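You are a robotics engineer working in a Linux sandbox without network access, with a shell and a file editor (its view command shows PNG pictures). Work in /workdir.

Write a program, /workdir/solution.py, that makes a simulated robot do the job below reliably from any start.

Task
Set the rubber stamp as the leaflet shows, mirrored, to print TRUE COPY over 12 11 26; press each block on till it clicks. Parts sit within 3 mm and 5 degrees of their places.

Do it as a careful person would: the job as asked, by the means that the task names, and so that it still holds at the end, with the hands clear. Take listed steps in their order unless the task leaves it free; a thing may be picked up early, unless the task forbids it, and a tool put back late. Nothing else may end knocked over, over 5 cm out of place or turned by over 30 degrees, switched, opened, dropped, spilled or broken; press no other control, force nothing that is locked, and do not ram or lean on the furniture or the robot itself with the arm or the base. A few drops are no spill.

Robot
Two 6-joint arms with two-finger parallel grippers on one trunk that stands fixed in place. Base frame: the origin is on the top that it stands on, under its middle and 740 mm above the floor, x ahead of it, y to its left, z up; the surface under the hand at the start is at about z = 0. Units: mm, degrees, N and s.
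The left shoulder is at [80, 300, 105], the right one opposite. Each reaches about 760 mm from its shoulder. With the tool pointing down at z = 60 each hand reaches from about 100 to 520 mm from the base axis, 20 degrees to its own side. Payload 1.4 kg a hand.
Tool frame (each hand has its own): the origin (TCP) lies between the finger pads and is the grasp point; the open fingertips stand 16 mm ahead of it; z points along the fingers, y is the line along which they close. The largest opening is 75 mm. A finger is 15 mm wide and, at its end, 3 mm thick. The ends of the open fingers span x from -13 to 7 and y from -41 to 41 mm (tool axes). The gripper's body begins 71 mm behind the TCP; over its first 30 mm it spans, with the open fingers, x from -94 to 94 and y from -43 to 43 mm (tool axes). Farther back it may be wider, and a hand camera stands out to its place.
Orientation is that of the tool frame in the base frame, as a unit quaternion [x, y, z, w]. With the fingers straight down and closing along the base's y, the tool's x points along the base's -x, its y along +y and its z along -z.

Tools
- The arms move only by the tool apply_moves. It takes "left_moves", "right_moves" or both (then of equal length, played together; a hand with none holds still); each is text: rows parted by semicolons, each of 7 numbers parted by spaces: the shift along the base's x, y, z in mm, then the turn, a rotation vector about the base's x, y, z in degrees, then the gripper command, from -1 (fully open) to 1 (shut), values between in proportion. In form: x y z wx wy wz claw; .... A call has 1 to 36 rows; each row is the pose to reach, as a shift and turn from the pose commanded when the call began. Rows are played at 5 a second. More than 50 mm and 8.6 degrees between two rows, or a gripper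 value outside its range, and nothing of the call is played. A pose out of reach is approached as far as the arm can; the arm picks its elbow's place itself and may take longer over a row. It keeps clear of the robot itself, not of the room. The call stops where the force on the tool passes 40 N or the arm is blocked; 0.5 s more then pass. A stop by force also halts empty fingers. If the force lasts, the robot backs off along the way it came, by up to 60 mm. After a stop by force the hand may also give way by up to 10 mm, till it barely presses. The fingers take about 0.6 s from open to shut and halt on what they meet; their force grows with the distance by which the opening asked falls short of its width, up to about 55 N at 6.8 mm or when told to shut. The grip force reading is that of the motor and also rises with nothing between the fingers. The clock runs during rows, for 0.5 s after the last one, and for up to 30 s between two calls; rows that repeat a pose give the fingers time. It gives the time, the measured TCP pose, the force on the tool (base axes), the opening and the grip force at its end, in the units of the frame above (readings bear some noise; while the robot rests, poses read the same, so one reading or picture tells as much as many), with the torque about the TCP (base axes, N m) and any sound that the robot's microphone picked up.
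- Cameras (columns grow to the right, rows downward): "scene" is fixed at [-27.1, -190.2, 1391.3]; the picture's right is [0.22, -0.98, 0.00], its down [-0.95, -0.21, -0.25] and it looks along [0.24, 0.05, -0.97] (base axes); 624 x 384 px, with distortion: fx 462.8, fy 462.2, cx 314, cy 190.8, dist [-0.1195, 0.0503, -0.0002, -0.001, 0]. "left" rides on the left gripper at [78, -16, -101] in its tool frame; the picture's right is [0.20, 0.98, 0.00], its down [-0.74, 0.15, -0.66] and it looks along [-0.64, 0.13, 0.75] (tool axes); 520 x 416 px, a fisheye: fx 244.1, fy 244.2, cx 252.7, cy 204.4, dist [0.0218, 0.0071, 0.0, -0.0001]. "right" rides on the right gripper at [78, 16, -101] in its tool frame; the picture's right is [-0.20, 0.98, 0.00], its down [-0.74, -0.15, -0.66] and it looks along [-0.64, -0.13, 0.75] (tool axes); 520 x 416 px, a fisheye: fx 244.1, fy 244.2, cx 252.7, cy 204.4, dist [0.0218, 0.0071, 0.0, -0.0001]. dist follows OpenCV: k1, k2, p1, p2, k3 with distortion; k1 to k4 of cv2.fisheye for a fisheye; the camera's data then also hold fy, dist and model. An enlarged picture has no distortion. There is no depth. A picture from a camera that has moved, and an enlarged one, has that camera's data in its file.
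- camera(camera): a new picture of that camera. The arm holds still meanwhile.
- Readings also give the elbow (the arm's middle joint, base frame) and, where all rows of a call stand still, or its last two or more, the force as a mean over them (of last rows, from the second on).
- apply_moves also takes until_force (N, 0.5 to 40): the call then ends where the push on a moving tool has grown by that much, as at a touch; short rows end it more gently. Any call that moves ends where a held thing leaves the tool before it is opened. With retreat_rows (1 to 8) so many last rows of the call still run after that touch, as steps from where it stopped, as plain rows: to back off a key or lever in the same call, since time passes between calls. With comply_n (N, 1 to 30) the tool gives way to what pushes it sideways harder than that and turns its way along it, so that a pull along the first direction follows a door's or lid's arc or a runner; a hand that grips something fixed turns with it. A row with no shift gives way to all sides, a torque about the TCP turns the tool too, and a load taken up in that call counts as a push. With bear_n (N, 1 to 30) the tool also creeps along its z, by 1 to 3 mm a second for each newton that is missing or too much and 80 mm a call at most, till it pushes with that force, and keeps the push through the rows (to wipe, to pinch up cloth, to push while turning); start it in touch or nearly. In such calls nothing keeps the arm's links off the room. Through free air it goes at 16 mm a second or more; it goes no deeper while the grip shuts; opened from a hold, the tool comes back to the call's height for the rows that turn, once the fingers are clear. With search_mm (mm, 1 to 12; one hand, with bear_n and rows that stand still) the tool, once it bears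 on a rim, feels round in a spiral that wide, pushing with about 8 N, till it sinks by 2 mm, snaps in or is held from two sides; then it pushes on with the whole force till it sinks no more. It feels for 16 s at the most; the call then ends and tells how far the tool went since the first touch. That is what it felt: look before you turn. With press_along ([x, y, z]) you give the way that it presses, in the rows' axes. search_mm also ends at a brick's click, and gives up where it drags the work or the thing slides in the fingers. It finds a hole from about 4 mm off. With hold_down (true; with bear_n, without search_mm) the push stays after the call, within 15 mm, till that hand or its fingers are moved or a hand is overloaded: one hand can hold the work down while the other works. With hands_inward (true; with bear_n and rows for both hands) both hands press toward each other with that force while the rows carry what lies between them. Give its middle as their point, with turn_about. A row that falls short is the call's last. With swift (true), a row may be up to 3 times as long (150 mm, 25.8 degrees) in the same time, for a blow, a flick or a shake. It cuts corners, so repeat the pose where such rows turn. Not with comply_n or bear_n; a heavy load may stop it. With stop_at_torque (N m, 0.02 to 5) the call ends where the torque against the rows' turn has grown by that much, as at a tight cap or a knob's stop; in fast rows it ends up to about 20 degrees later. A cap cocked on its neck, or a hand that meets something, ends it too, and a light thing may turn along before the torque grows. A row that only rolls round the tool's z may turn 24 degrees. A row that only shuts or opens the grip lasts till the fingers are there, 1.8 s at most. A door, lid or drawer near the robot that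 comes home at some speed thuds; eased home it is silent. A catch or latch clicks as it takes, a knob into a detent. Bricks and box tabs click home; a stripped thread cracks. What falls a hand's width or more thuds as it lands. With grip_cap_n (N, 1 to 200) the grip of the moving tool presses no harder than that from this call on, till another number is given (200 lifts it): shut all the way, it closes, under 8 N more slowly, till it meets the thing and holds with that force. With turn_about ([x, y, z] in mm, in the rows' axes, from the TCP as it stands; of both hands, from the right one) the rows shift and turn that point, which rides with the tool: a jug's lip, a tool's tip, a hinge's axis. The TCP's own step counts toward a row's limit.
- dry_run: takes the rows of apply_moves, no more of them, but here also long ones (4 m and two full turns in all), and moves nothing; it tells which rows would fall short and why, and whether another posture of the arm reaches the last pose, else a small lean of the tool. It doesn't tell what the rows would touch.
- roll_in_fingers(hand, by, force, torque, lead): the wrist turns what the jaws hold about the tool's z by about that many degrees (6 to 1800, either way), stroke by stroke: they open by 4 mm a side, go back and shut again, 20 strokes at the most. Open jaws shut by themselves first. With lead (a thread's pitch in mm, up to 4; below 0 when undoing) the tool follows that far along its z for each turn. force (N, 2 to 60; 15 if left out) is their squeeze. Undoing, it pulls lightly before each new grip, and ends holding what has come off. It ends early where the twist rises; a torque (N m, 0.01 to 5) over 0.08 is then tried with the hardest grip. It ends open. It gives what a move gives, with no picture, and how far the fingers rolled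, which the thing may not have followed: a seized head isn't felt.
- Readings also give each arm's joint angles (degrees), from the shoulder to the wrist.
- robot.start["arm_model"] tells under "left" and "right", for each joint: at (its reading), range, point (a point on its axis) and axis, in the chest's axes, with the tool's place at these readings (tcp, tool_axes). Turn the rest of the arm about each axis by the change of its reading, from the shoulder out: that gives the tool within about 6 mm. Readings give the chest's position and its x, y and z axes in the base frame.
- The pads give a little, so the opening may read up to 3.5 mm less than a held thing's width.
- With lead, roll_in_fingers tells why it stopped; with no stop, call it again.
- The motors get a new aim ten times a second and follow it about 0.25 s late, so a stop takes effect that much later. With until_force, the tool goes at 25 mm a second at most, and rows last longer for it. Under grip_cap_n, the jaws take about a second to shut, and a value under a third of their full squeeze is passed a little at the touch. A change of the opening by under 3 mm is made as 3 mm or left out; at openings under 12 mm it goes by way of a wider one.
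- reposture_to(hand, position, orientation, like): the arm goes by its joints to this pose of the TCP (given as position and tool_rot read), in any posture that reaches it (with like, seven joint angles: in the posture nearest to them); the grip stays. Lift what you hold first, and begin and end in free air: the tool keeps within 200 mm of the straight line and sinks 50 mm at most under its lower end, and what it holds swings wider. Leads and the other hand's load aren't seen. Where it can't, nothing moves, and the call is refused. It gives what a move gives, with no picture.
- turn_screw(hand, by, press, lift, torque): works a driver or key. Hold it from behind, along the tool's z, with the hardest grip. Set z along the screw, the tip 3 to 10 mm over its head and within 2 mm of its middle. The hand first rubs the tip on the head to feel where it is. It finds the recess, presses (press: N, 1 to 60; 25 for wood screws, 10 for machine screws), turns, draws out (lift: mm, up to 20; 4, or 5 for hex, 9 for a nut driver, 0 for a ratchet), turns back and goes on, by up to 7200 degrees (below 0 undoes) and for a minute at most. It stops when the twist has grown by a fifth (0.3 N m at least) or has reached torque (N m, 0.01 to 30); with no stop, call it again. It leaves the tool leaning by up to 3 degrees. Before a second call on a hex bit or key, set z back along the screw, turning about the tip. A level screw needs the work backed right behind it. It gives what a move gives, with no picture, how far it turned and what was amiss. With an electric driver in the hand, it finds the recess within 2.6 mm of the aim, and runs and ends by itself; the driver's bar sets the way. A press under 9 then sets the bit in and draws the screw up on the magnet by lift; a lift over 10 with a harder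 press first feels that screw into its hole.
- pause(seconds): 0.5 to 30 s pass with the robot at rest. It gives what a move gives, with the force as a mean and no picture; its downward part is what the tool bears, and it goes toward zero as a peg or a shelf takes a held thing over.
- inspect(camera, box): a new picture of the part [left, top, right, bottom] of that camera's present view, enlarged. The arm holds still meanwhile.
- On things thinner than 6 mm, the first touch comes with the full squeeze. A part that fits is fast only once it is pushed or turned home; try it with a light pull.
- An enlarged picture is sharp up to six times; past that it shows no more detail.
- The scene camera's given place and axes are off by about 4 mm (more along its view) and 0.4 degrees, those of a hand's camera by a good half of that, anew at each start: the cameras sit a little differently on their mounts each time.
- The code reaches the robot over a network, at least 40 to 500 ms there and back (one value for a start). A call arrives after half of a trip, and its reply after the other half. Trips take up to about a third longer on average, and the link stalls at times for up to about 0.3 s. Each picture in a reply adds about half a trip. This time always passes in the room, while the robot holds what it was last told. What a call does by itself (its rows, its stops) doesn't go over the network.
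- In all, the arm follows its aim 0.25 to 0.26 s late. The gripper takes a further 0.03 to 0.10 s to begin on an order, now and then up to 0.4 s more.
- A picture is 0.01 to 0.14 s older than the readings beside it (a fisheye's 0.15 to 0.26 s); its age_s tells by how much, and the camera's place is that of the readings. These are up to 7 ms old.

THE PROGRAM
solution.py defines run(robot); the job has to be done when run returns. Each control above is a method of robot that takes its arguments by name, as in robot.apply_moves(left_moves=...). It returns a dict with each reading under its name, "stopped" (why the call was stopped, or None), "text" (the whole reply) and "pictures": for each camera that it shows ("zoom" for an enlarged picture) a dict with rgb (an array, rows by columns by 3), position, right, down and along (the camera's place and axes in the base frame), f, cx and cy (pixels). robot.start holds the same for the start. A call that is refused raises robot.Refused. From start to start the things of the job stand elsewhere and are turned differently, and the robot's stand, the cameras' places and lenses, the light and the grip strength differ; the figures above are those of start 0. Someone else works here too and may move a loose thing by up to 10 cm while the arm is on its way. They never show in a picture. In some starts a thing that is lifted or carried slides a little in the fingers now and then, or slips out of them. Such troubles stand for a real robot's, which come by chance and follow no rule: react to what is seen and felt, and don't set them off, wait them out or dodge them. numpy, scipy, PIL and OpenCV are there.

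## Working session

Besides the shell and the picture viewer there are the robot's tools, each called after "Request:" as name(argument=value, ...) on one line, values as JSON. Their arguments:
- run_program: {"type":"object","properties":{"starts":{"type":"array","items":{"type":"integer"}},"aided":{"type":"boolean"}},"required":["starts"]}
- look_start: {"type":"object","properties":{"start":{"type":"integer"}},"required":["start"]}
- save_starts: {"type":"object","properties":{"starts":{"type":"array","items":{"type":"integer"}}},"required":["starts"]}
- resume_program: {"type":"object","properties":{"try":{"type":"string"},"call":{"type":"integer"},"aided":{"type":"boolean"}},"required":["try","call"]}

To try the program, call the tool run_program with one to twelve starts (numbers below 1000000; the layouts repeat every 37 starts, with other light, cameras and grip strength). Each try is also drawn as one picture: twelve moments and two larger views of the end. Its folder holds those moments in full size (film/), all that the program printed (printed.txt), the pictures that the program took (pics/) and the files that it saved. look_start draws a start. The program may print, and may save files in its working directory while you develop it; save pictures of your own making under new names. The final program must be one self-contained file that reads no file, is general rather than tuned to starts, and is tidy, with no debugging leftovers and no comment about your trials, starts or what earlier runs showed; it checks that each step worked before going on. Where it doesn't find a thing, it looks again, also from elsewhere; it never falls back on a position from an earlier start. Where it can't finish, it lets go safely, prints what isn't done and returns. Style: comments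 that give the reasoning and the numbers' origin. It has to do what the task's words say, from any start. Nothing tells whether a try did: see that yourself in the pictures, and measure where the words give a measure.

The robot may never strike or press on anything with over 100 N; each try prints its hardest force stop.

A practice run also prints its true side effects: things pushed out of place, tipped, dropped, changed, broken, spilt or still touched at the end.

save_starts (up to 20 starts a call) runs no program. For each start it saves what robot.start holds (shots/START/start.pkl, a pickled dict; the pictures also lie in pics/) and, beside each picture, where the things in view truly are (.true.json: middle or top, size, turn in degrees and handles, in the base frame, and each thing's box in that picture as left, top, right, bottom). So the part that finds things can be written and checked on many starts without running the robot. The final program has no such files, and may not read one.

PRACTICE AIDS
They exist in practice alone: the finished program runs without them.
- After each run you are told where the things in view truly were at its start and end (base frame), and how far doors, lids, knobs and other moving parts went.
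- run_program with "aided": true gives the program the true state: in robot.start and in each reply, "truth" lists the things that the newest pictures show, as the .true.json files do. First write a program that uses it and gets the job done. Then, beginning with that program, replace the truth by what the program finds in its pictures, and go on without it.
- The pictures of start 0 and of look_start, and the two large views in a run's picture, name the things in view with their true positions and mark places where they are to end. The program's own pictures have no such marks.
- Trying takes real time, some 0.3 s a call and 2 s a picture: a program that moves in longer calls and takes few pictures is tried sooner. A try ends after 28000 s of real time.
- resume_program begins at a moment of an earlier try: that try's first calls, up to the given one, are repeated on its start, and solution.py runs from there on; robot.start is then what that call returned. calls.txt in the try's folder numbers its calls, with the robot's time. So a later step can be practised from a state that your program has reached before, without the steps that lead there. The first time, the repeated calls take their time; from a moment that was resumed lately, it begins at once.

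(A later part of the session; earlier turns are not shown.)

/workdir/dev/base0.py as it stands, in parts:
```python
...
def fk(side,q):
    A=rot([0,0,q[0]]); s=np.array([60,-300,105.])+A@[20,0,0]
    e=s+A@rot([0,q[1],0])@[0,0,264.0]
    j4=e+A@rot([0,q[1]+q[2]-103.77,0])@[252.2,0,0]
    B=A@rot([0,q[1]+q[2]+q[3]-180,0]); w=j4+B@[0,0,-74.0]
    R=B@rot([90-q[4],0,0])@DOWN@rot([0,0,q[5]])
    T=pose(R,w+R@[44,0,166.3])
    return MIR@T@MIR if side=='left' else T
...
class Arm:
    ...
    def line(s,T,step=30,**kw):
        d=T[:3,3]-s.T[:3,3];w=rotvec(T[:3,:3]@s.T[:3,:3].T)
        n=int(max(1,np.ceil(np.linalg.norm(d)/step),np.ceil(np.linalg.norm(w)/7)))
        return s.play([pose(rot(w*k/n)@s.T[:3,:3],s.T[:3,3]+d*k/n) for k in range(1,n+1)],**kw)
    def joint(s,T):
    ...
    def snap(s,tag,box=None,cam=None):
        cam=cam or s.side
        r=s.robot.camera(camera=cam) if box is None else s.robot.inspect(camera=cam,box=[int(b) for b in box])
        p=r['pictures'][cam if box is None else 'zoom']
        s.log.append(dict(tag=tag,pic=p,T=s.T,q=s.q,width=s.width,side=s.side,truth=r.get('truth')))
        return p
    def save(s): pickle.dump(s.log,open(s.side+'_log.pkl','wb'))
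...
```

View /tmp/m.png

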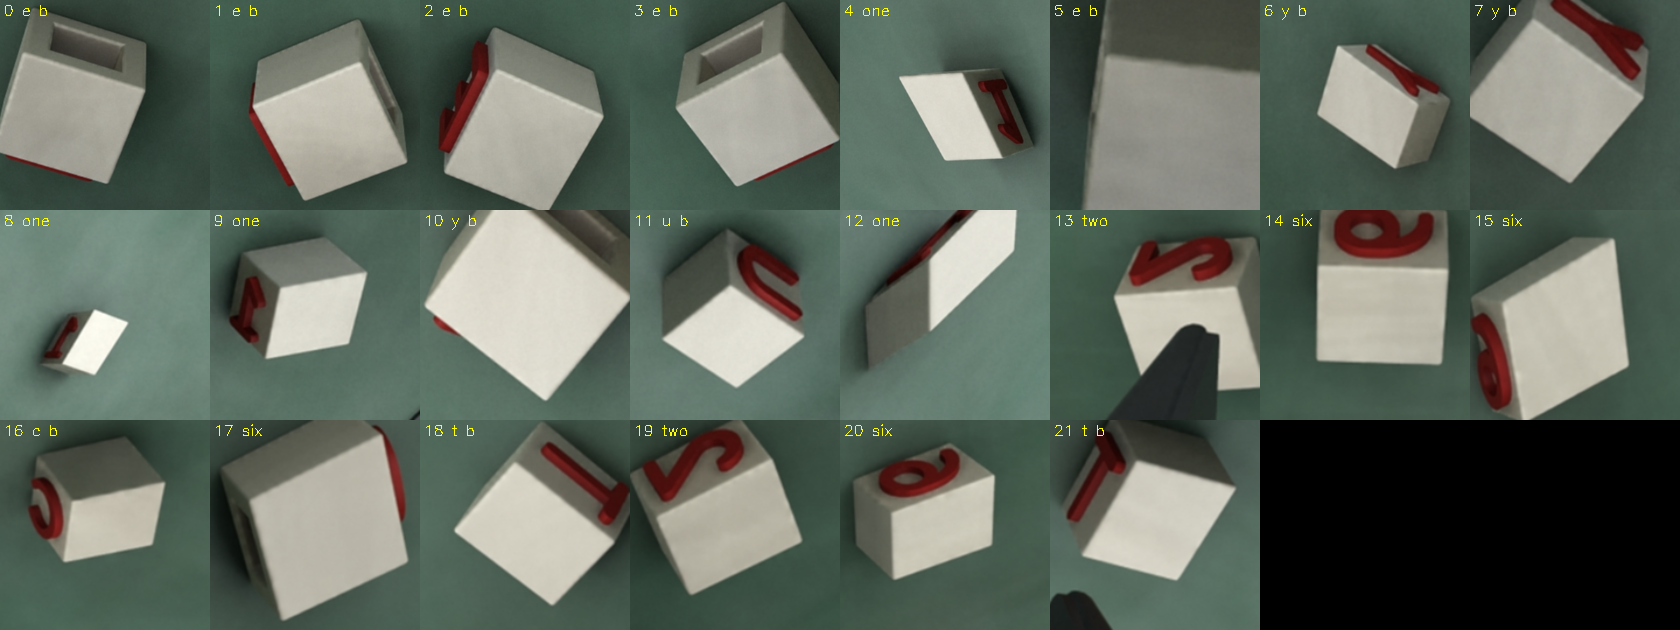

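View /tmp/m2.png

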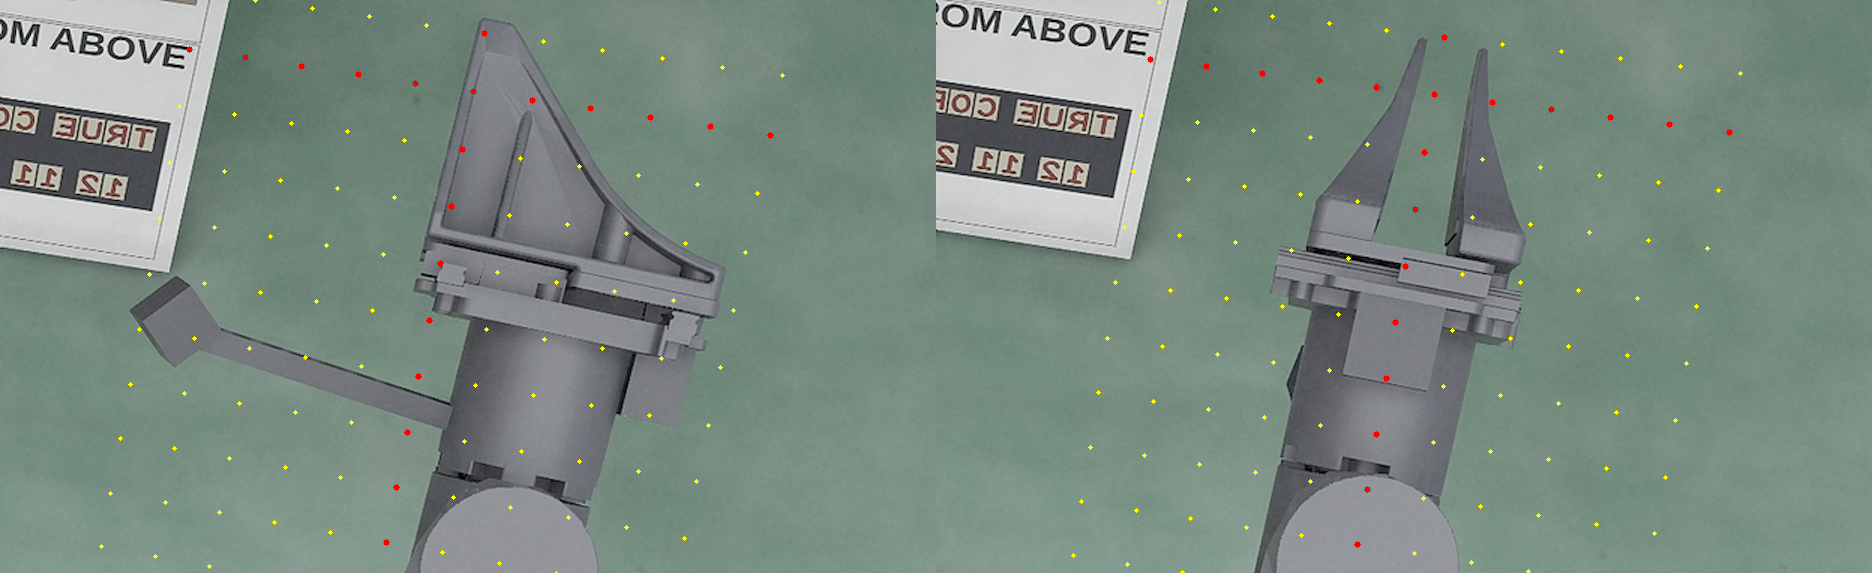

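```bash
cd /workdir/dev
cat > p1_geom.py <<'E'
"""Sets the rubber stamp: TRUE COPY over 12 11 26, mirrored, in the leaflet's order.

The 14 type blocks lie on their sides. Each is gripped with the hand leaning one way and put down
with the hand leaning the other way, which stands it up. Its glyph is read from above, and when its
turn has come it is gripped again, steered over its stud by the hand camera, and pressed till it
clicks. The arms' readings are several mm and degrees off, so the studs also serve to calibrate them.

Units: mm, degrees, N. Poses are 4 x 4 matrices in the base frame unless a comment says otherwise.
"""
import itertools
import math

import cv2
import numpy as np
from scipy.optimize import least_squares
from scipy.spatial.transform import Rotation

# ------------------------------------------------------------------------------------------------
# Poses
# ------------------------------------------------------------------------------------------------

UP = np.array([0.0, 0.0, 1.0])
DOWN = np.diag([-1.0, 1.0, -1.0])       # the tool's axes with the fingers straight down


def rot(vector):
    return Rotation.from_rotvec(np.array(vector, float), degrees=True).as_matrix()


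def rotvec(R):
    return Rotation.from_matrix(R).as_rotvec(degrees=True)


def spin(axis, angle):
    """Rotation matrices about the x, y or z axis (0, 1, 2) for an array of angles."""
    a = np.radians(angle)
    i, j = (axis + 1) % 3, (axis + 2) % 3
    R = np.zeros(np.shape(a) + (3, 3))
    R[..., axis, axis] = 1
    R[..., i, i] = R[..., j, j] = np.cos(a)
    R[..., j, i] = np.sin(a)
    R[..., i, j] = -np.sin(a)
    return R


def pose(R=np.eye(3), p=(0, 0, 0)):
    p = np.asarray(p, float)
    T = np.zeros(np.broadcast_shapes(R.shape[:-2], p.shape[:-1]) + (4, 4))
    T[..., :3, :3], T[..., :3, 3], T[..., 3, 3] = R, p, 1
    return T


def flat(x, y, yaw, z=0.0):
    """The pose of a level thing."""
    return pose(spin(2, yaw), np.stack(np.broadcast_arrays(x, y, z), -1))


def yaw_of(T):
    return math.degrees(math.atan2(T[1, 0], T[0, 0]))


def inv(T):
    R = np.swapaxes(T[..., :3, :3], -1, -2)
    return pose(R, -(R @ T[..., :3, 3:])[..., 0])


def place(T, points):
    """Points (n x 3) carried by one pose or by an array of poses."""
    points = np.asarray(points, float)
    if points.ndim == 1:
        return T[..., :3, :3] @ points + T[..., :3, 3]
    return points @ np.swapaxes(T[..., :3, :3], -1, -2) + T[..., None, :3, 3]


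def shifted(T, by):
    return pose(T[..., :3, :3], T[..., :3, 3] + by)


def twist(T):
    """Shift and turn of a pose as six numbers; nudge() is the reverse."""
    return np.concatenate([T[..., :3, 3], rotvec(T[..., :3, :3])], -1)


def nudge(d):
    return pose(rot(d[3:]), d[:3])


def apart(A, B):
    """Distance and angle between two poses."""
    return norm(A[:3, 3] - B[:3, 3]), norm(rotvec(A[:3, :3].T @ B[:3, :3]))


def norm(v):
    return np.linalg.norm(v, axis=-1)


def unit(v):
    return v / np.maximum(norm(v), 1e-9)[..., None]


def grid(*axes):
    return np.stack(np.meshgrid(*axes, indexing='ij'), -1).reshape(-1, len(axes)).astype(float)


# ------------------------------------------------------------------------------------------------
# Kinematics. The lengths and ranges are those of robot.start['arm_model'], written for the right
# arm in closed form; the left arm is its mirror image.
# ------------------------------------------------------------------------------------------------

SIDES = {'right': 1, 'left': -1}
ARM_ROOT = np.array([60.0, -300.0, 105.0])
SHOULDER_OUT, UPPER_ARM, FOREARM, WRIST_DROP, ELBOW_ZERO = 20.0, 264.0, 252.2, 74.0, 103.77
WRIST_TO_TCP = np.array([44.0, 0.0, 166.3])
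JOINT_MIN = np.array([-148.0, -88, 2, -88, 2, -118])
JOINT_MAX = np.array([173.0, 118, 175, 88, 178, 118])


def mirror(side, T):
    m = np.array([1, SIDES[side], 1, 1.0])
    return T * m[:, None] * m


def chain(side, q):
    """The tool's pose, and the places of shoulder, elbow, joint 4, wrist and the wrist's motor."""
    q = np.asarray(q, float)
    A = spin(2, q[..., 0])
    shoulder = ARM_ROOT + A[..., 0] * SHOULDER_OUT
    elbow = shoulder + (A @ spin(1, q[..., 1]))[..., 2] * UPPER_ARM
    fourth = elbow + (A @ spin(1, q[..., 1] + q[..., 2] - ELBOW_ZERO))[..., 0] * FOREARM
    B = A @ spin(1, q[..., 1] + q[..., 2] + q[..., 3] - 180)
    wrist = fourth - B[..., 2] * WRIST_DROP
    R = B @ spin(0, 90 - q[..., 4]) @ DOWN @ spin(2, q[..., 5])
    joints = np.stack([shoulder, elbow, fourth, wrist, wrist + 45 * B[..., 0]], -2)
    return mirror(side, pose(R, wrist + R @ WRIST_TO_TCP)), joints * [1, SIDES[side], 1]


def forward(side, q):
    return chain(side, q)[0]


def inverse(side, T):
    """Joint angles for tool poses (elbow up); NaN where the arm is too short."""
    T = mirror(side, T)
    R = T[..., :3, :3]
    w = T[..., :3, 3] - R @ WRIST_TO_TCP - ARM_ROOT
    q1 = np.degrees(np.arctan2(w[..., 1], w[..., 0]))
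    R = spin(2, -q1) @ R
    q5 = 90 - np.degrees(np.arcsin(np.clip(R[..., 1, 2], -1, 1)))
    pitch = np.arctan2(-R[..., 0, 2], -R[..., 2, 2])
    out = norm(w[..., :2]) - SHOULDER_OUT + WRIST_DROP * np.sin(pitch)
    up = w[..., 2] + WRIST_DROP * np.cos(pitch)
    d = np.hypot(out, up)
    d = np.where((d < UPPER_ARM + FOREARM) & (d > 50), d, np.nan)
    q2 = np.degrees(np.arctan2(out, up) - np.arccos((UPPER_ARM ** 2 + d * d - FOREARM ** 2) / (2 * UPPER_ARM * d)))
    q3 = 90 + ELBOW_ZERO - np.degrees(np.arccos((UPPER_ARM ** 2 + FOREARM ** 2 - d * d) / (2 * UPPER_ARM * FOREARM)))
    roll = DOWN @ spin(0, q5 - 90) @ spin(1, -np.degrees(pitch)) @ R
    q6 = np.degrees(np.arctan2(roll[..., 1, 0], roll[..., 0, 0]))
    return np.stack([q1, q2, q3, np.degrees(pitch) + 180 - q2 - q3, q5, q6], -1)


def joint_room(q):
    """Degrees left to the nearest joint end; far below zero where there is no solution."""
    return np.nan_to_num(np.minimum(q - JOINT_MIN, JOINT_MAX - q), nan=-99.0).min(-1)


E
cat > p2_vision.py <<'E'
# ------------------------------------------------------------------------------------------------
# The parts, measured in enlarged pictures.
# Block frame: origin in the middle of the cream body, y toward the glyph's head, z out of its face.
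# Mount frame: origin in the middle of the black plate's top, y toward the row of letters.
# ------------------------------------------------------------------------------------------------

BLOCK = np.array([7.5, 9.0, 8.5])       # half sizes of the body
RELIEF = 1.8                            # the red glyph stands this far proud of it
PLATE = np.array([76.0, 34.0])          # half sizes
PLATE_Z = 82.0
STUD = np.array([3.7, 4.7, 6.0])        # half sizes across, and height
CORNERS = grid([-1, 1], [-1, 1], [-1, 1])

# Glyph, stud and leaflet step of each place. Seen from above the text runs from right to left.
PLACES = ([(g, x, 20.0, 0) for g, x in zip('TRUE', (61, 45, 29, 13))]
          + [(g, x, 20.0, 1) for g, x in zip('COPY', (-13, -29, -45, -61))]
          + [(g, x, -20.0, 2) for g, x in zip('121126', (50, 34, 8, -8, -34, -50))])
STUDS = np.array([(x, y, 0.0) for _, x, y, _ in PLACES])


# ------------------------------------------------------------------------------------------------
# Pictures
# ------------------------------------------------------------------------------------------------

def camera_pose(picture):
    axes = np.array([picture['right'], picture['down'], picture['along']], float).T
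    return pose(Rotation.from_matrix(axes).as_matrix(), picture['position'])


def lens_pixels(picture, points):
    """Where points of the camera's frame fall in its whole, distorted picture."""
    points = np.atleast_2d(points)
    r = np.maximum(norm(points[:, :2]), 1e-6)
    k = picture['dist']
    if picture.get('model') == 'fisheye':
        t = np.arctan2(r, points[:, 2])
        bent = t * (1 + k[0] * t ** 2 + k[1] * t ** 4)
    else:
        t = np.minimum(r / np.maximum(points[:, 2], 1e-6), 1.5)
        bent = t * (1 + k[0] * t ** 2 + k[1] * t ** 4)
    return points[:, :2] * (picture['f'] * bent / r)[:, None] + [picture['cx'], picture['cy']]


class View:
    """An enlarged (so undistorted) picture, its camera's pose, and its colours sorted by material."""

    def __init__(self, picture, camera):
        self.camera = camera
        self.f, self.centre = picture['f'], np.array([picture['cx'], picture['cy']])
        self.rgb = cv2.GaussianBlur(np.asarray(picture['rgb'], np.float32), (0, 0), 0.8)
        self.size = np.array(self.rgb.shape[1::-1])
        red, green, blue = (cv2.GaussianBlur(self.rgb, (0, 0), 0.6)[..., c] + 6 for c in range(3))
        # Log ratios of the channels do not change with the light's strength.
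        self.greenness = np.log(green / red)
        self.warmth = np.log(red / blue)
        self.light = green

    @property
    def eye(self):
        return self.camera[:3, 3]

    def pixels(self, points):
        p = (np.asarray(points, float) - self.eye) @ self.camera[:3, :3]
        return p[..., :2] / np.maximum(p[..., 2:], 1e-3) * self.f + self.centre

    def on_level(self, pixels, z):
        """The points at height z that these pixels show."""
        xy = (np.asarray(pixels, float) - self.centre) / self.f
        rays = np.concatenate([xy, np.ones_like(xy[..., :1])], -1) @ self.camera[:3, :3].T
        return self.eye + rays * ((z - self.eye[2]) / np.minimum(rays[..., 2:], -1e-3))

    def scale(self, point):
        """Pixels to the millimetre at a point."""
        return self.f / max((point - self.eye) @ self.camera[:3, 2], 1.0)

    def inside(self, pixels, border=0):
        return ((pixels >= border) & (pixels <= self.size - 1 - border)).all(-1)

    def sample(self, image, pixels):
        """Values at pixels (any shape x 2), interpolated; zero outside the picture."""
        uv = np.clip(pixels, -9, 9999).astype(np.float32).reshape(-1, 2)
        n = len(uv)
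        uv = np.resize(uv, (n // 512 + 1, 512, 2))      # remap wants a map of moderate sides
        values = cv2.remap(image, uv, None, cv2.INTER_LINEAR)
        return values.reshape(-1, *image.shape[2:])[:n].reshape(pixels.shape[:-1] + image.shape[2:])

    def outline(self, points, grow=0):
        """Mask of the convex outline of some points."""
        mask = np.zeros(self.rgb.shape[:2], np.uint8)
        hull = cv2.convexHull(np.clip(self.pixels(points), -2e4, 2e4).astype(np.int32))
        cv2.fillConvexPoly(mask, hull, 1)
        if grow >= 1:
            cv2.polylines(mask, [hull], True, 1, int(2 * grow))
        return mask > 0


def hidden(eye, points, boxes):
    """Which points lie behind one of the boxes (pose, half sizes), seen from the eye."""
    result = np.zeros(len(points), bool)
    for T, half in boxes:
        Ti = inv(T)
        start = place(Ti, eye)
        ray = place(Ti, points) - start
        ray[np.abs(ray) < 1e-9] = 1e-9
        a, b = (-half - start) / ray, (half - start) / ray
        enter, leave = np.minimum(a, b).max(1), np.maximum(a, b).min(1)
        result |= (enter < leave) & (leave > 0) & (enter < 1 - 0.6 / norm(ray))
    return result


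def box_edges(half, eye, centre=np.zeros(3), step=1.2, top_only=False):
    """Sample points on a box's visible edges: place, direction, and a direction into the box.

    The last is zero for edges between two visible faces, where either side may be the lighter.
    """
    rows = []
    eye = eye - centre
    for k in range(3):
        i, j = (k + 1) % 3, (k + 2) % 3
        for si, sj in itertools.product((-1, 1), repeat=2):
            middle = np.zeros(3)
            middle[i], middle[j] = si * half[i], sj * half[j]
            facing = [unit(eye - middle)[a] * s for a, s in ((i, si), (j, sj))]
            if top_only:
                if middle[2] <= 0:
                    continue
                inward = -middle * [1, 1, 0]
            elif max(facing) < 0.03:
                continue
            elif min(facing) < 0:
                inward = -middle
            elif min(facing) < 0.1:
                continue                # a face seen at a graze: its two edges run together
            else:
                inward = np.zeros(3)
            along = np.eye(3)[k]
            for t in np.linspace(-1, 1, int(2 * half[k] / step)) * (half[k] - 1.3):
                rows.append([centre + middle + t * along, along, inward])
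    return np.array(rows).reshape(-1, 3, 3)


class Fit:
    """A pose found in a picture, the covariance of its twist, and the share of edges that agree."""

    def __init__(self, T, covariance, support, error):
        self.T, self.covariance, self.support, self.error = T, covariance, support, error


def fit_edges(view, T, edges, sigma, reaches=(1.6, 1.0, 0.6, 0.4)):
    """Moves a pose till its edge samples lie on the picture's edges.

    sigma: how well shift and turn are known beforehand, in the thing's own axes.
    reaches: how far (mm) each round looks to both sides of an edge.
    """
    start, prior = T, np.diag(1 / np.square(np.array(sigma, float)))
    scale = view.scale(T[:3, 3])
    edges = edges[view.inside(view.pixels(place(T, edges[:, 0])), 6)]
    if len(edges) < 12:
        return Fit(T, np.linalg.inv(prior), 0.0, 9.0)
    points = edges[:, 0]
    for reach in reaches:
        uv = view.pixels(place(T, points))
        along = unit(view.pixels(place(T, points + 0.1 * edges[:, 1])) - uv)
        across = along[:, ::-1] * [1, -1]
        sense = np.sign(((view.pixels(place(T, points + 0.01 * edges[:, 2])) - uv) * across).sum(1))
        n = int(max(2, round(reach * scale))) + 2
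        steps = np.arange(-n, n + 1.0)
        strip = uv[:, None, None] + steps[:, None, None] * across[:, None, None] \
            + np.array([-1.5, 0, 1.5])[:, None] * along[:, None, None]
        # In red, cream blocks and bright studs both stand out best from table, plate and fingers.
        profile = np.sqrt(view.sample(view.rgb, strip)[..., 0].mean(2))
        slope = profile[:, 2:] - profile[:, :-2]
        slope = np.where(sense[:, None] == 0, np.abs(slope), slope * sense[:, None])
        best = 1 + (slope[:, 1:-1] * (1 - 0.4 * (steps[2:-2] / n) ** 2)).argmax(1)
        left, peak, right = (slope[np.arange(len(best)), best + d] for d in (-1, 0, 1))
        offset = best + 1 - n + np.clip(0.5 * (left - right) / np.minimum(left - 2 * peak + right, -1e-6), -1, 1)
        strength = np.clip((peak - 0.1) / 0.3, 0, 1) * (peak >= np.maximum(left, right))
        found = uv + offset[:, None] * across
        for _ in range(3):
            uv = view.pixels(place(T, points))
            miss = ((found - uv) * across).sum(1)
            J = np.stack([((view.pixels(place(T @ nudge(0.01 * d), points)) - uv) * across).sum(1) / 0.01
                          for d in np.eye(6)], 1)
            # Neighbouring samples err alike, so each counts as good to 0.3 mm only.
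            weight = strength / (1 + (miss / (0.35 * reach * scale + 0.3)) ** 2) ** 2 / (0.3 * scale) ** 2
            information = J.T @ (J * weight[:, None]) + prior
            T = T @ nudge(np.linalg.solve(information, J.T @ (weight * miss) - prior @ twist(inv(start) @ T)))
    miss = np.abs(((found - view.pixels(place(T, points))) * across).sum(1))
    good = (strength > 0.2) & (miss < max(0.25 * scale, 0.9))
    error = np.sqrt(np.mean(miss[good] ** 2)) / scale if good.any() else 9.0
    return Fit(T, np.linalg.inv(information), good.mean(), error)


E
cat > dv.py <<'E'
import pickle,glob,json,time,sys,os
for _f in sorted(glob.glob('/workdir/dev/p[0-9]*.py')): exec(compile(open(_f).read(),_f,'exec'))
np.set_printoptions(precision=2,suppress=True,linewidth=200)
def sheet(ims,path='/tmp/m.png',cols=6,size=300):
    ims=[cv2.resize(np.clip(i,0,255).astype(np.uint8),(size,int(size*i.shape[0]/i.shape[1])),interpolation=cv2.INTER_AREA) for i in ims]
    h=max(i.shape[0] for i in ims);ims=[np.vstack([i,np.zeros((h-i.shape[0],size,3),np.uint8)]) for i in ims]
    while len(ims)%cols: ims.append(ims[0]*0)
    cv2.imwrite(path,np.vstack([np.hstack(ims[k:k+cols]) for k in range(0,len(ims),cols)])[...,::-1])
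def dots(im,uv,col=(255,0,255),r=1):
    for u in uv:
        if abs(u).max()<5000: cv2.circle(im,(int(round(u[0]*16)),int(round(u[1]*16))),int(r*16),col,-1,cv2.LINE_AA,4)
    return im
E
cat > /tmp/a.py <<'E'
exec(open('dv.py').read())
L=pickle.load(open('../runs/007_start0/right_log.pkl','rb'))+pickle.load(open('../runs/007_start0/left_log.pkl','rb'))
B=[e for e in L if 'block' in e['tag']]
res=[];ims=[]
for k,e in enumerate(B):
    if k in(5,8,12,13): continue
    v=View(e['pic'],camera_pose(e['pic']))
    cand=[t for t in e['truth'] if t['name']==e['tag']]
    t=min(cand,key=lambda t:norm(v.pixels(t['centre'])-260))
    T=pose(spin(2,t['yaw'])@spin(1,90),[*t['centre'][:2],7.5])
    m=((v.greenness<0.15)&(v.light>80)).astype(np.uint8);n,lab,st,ce=cv2.connectedComponentsWithStats(m)
    i=1+st[1:,4].argmax()
    d=norm(T[:3,3]-v.eye);p=v.on_level(ce[i],7.5);T[:3,3]=v.eye+unit(p-v.eye)*d
    out=[]
    for hz in(8.25,8.5,8.75,9.0):
        h=np.array([7.5,9,hz]);f=fit_edges(v,T,box_edges(h,place(inv(T),v.eye)),[10]*3+[5]*3,(3,2,1.5,1))
        f=fit_edges(v,f.T,box_edges(h,place(inv(f.T),v.eye)),[10]*3+[5]*3);out.append((f.support,f.error,f))
    print(k,[(round(a,2),round(b,3)) for a,b,_ in out],np.sqrt(np.diag(f.covariance)))
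    f=out[2][2];im=e['pic']['rgb'].copy()
    s=1/20;G=grid(np.arange(10,-10,-s),np.arange(-10,10,s))[:,::-1]
    for z in (8.75+1.5,):
      fc=1 if place(inv(f.T),v.eye)[2]>0 else -1
      P=np.c_[G*[fc,1],np.full(len(G),z if fc>0 else -8.75)]
      r=v.sample(v.rgb,v.pixels(place(f.T,P))).reshape(400,400,3)
      if abs(unit(place(inv(f.T),v.eye))[2])>.25: ims.append(r)
sheet(ims,cols=6,size=300)
E
python3 - < /tmp/a.py 2>&1 | sed 's/np.float64//g'
```

```text
0 [((1.0), (0.018)), ((1.0), (0.034)), ((0.94), (0.08)), ((0.78), (0.053))] [0.64 0.07 0.3  0.34 0.43 0.38]
1 [((0.77), (0.071)), ((0.91), (0.034)), ((0.8), (0.043)), ((0.81), (0.071))] [0.65 0.28 0.14 0.39 0.41 0.45]
2 [((0.74), (0.088)), ((0.82), (0.05)), ((0.68), (0.07)), ((0.65), (0.086))] [0.58 0.24 0.16 0.48 0.91 0.42]
3 [((0.92), (0.092)), ((0.96), (0.044)), ((0.93), (0.113)), ((0.69), (0.1))] [0.57 0.19 0.24 0.49 0.47 0.62]
4 [((0.55), (0.085)), ((0.53), (0.083)), ((0.53), (0.082)), ((0.53), (0.083))] [2.92 0.23 1.18 0.83 0.67 1.33]
6 [((0.8), (0.117)), ((0.9), (0.053)), ((0.78), (0.067)), ((0.71), (0.057))] [0.74 0.3  0.34 0.37 0.47 0.33]
7 [((0.79), (0.05)), ((0.93), (0.04)), ((0.84), (0.1)), ((0.72), (0.039))] [0.95 0.19 0.37 0.37 0.48 0.4 ]
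9 [((0.02), (0.015)), ((0.04), (0.042)), ((0.04), (0.112)), ((0.03), (0.062))] [5.26 7.23 4.44 4.85 4.93 4.64]
10 [((0.94), (0.065)), ((0.99), (0.026)), ((0.83), (0.071)), ((0.71), (0.077))] [1.11 0.19 0.38 0.37 0.41 0.7 ]
11 [((0.7), (0.109)), ((0.73), (0.056)), ((0.72), (0.049)), ((0.7), (0.094))] [1.   0.65 0.73 0.48 0.5  0.45]
14 [((0.98), (0.033)), ((0.81), (0.037)), ((0.81), (0.029)), ((0.71), (0.032))] [1.07 0.13 0.81 0.7  0.46 0.89]
15 [((0.68), (0.104)), ((0.86), (0.063)), ((0.73), (0.068)), ((0.66), (0.106))] [0.86 0.19 0.3  0.43 0.62 0.43]
16 [((0.79), (0.09)), ((0.89), (0.08)), ((0.91), (0.094)), ((0.69), (0.107))] [0.75 0.78 0.46 0.43 0.38 0.58]
17 [((1.0), (0.023)), ((1.0), (0.024)), ((0.79), (0.056)), ((0.78), (0.057))] [0.83 0.33 0.18 0.33 0.36 0.42]
18 [((0.96), (0.051)), ((0.96), (0.04)), ((0.9), (0.079)), ((0.74), (0.073))] [0.95 0.09 0.54 0.33 0.5  0.34]
19 [((0.96), (0.049)), ((0.97), (0.059)), ((0.93), (0.094)), ((0.75), (0.074))] [0.85 0.1  0.75 0.34 0.6  0.34]
20 [((0.96), (0.084)), ((0.98), (0.068)), ((0.86), (0.102)), ((0.7), (0.061))] [0.78 0.37 0.7  0.39 0.45 0.32]
21 [((0.53), (0.12)), ((0.52), (0.082)), ((0.48), (0.104)), ((0.51), (0.065))] [1.17 0.77 0.46 0.56 0.46 1.76]
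```

View /tmp/m.png

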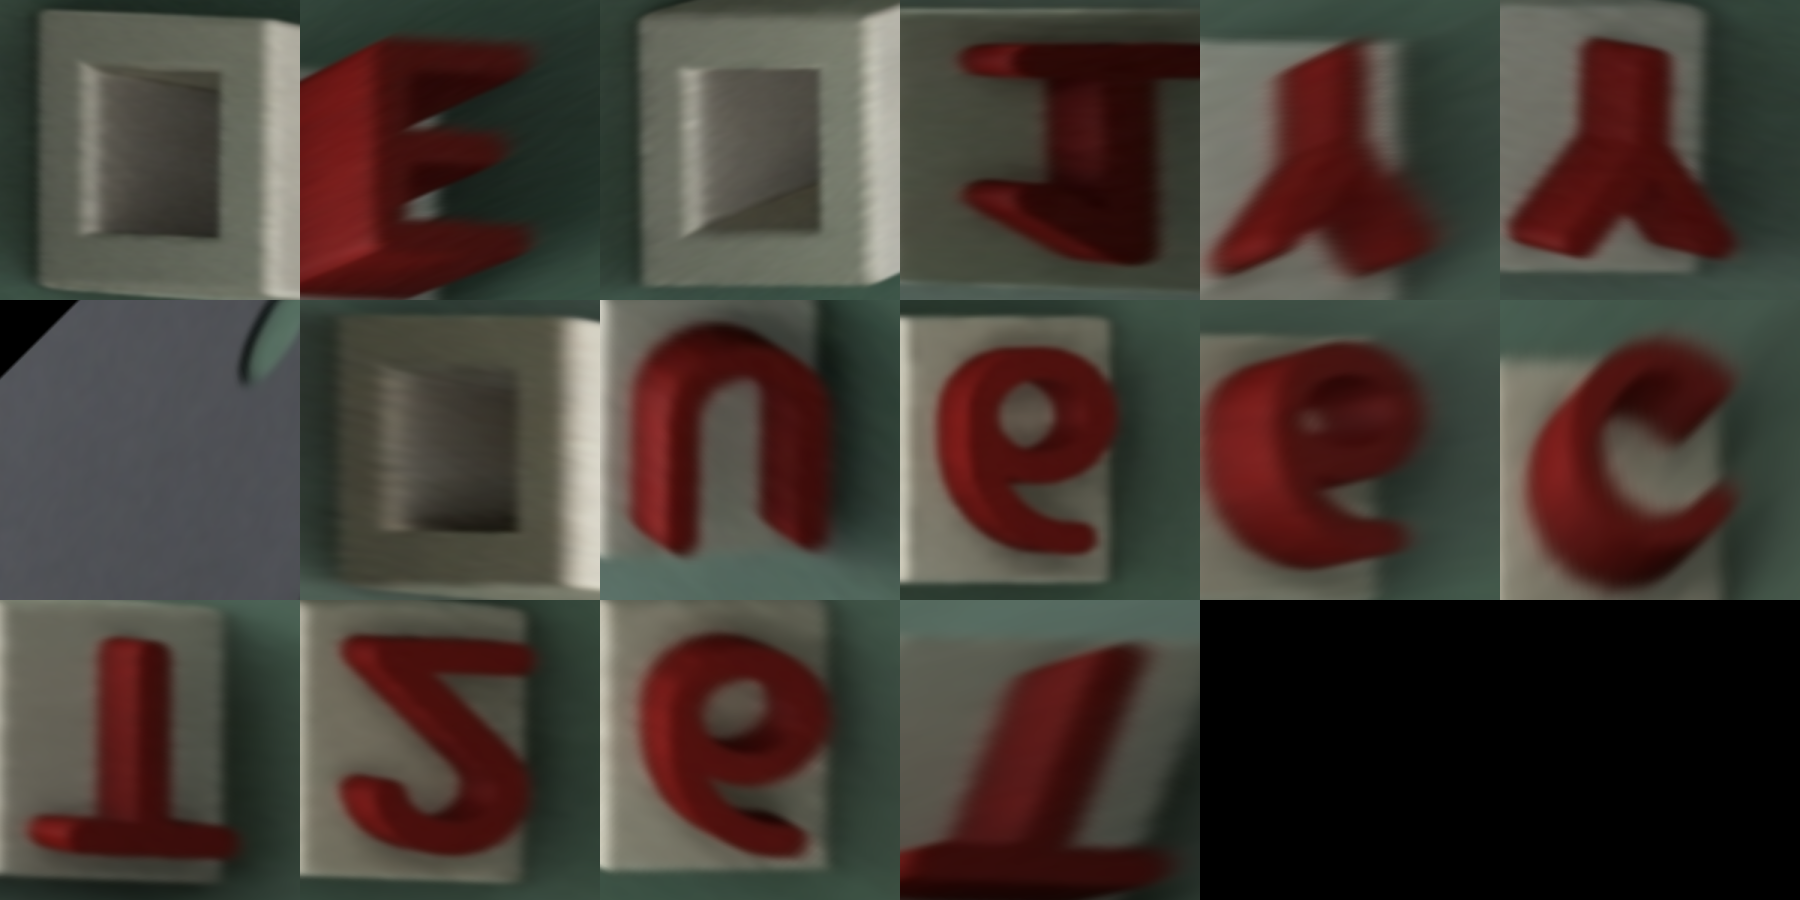

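```bash
cd /workdir/dev; python3 - <<'E'
exec(open('dv.py').read())
for q in ([0,-25,105,65,90,0],[0,-40,110,75,90,0],[0,-50,125,60,90,0],[0,-30,95,80,90,0]):
    T,J=chain('right',q);print(q,T[:3,3],T[:3,2],J[1:,[0,2]].round().tolist(), place(T,[88,16,-106.]))
E
cat > exp.py <<'E'
def run(robot):
    A=[Arm(robot,s) for s in ('right','left')]
    for a in A:
        a.snap('tips',[160,110,360,240])
        a.line(pose(rot([0,-15,0])@a.T[:3,:3],a.T[:3,3]+[-60,0,50]))
        a.joint(fk(a.side,np.array([0,-30,95,80,90,0.])))
        a.snap('tips',[160,110,360,240])
        a.snap('wide',[90,10,420,250])
    a.snap('all',[0,0,624,384],'scene')
    for i in range(3):
        for j in range(3):
            a.snap('tile',[i*192,j*118,i*192+240,j*118+148],'scene')
    for a in A: a.save()
E
cat base0.py exp.py > ../solution.py
```

```text
[0, -25, 105, 65, 90, 0] [ 301.02 -300.    223.84] [ 0.57  0.   -0.82] [[-32.0, 344.0], [199.0, 446.0], [242.0, 385.0], [279.0, 411.0]] [ 168.14 -284.    260.19]
[0, -40, 110, 75, 90, 0] [ 221.74 -300.    225.34] [ 0.57  0.   -0.82] [[-90.0, 307.0], [120.0, 447.0], [162.0, 387.0], [199.0, 413.0]] [  88.86 -284.    261.7 ]
[0, -50, 125, 60, 90, 0] [ 237.64 -300.    195.05] [ 0.71  0.   -0.71] [[-122.0, 275.0], [99.0, 396.0], [151.0, 344.0], [183.0, 376.0]] [ 100.46 -284.    207.78]
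[0, -30, 95, 80, 90, 0] [ 246.42 -300.    269.48] [ 0.57  0.   -0.82] [[-52.0, 334.0], [145.0, 492.0], [187.0, 431.0], [224.0, 457.0]] [ 113.53 -284.    305.83]
```

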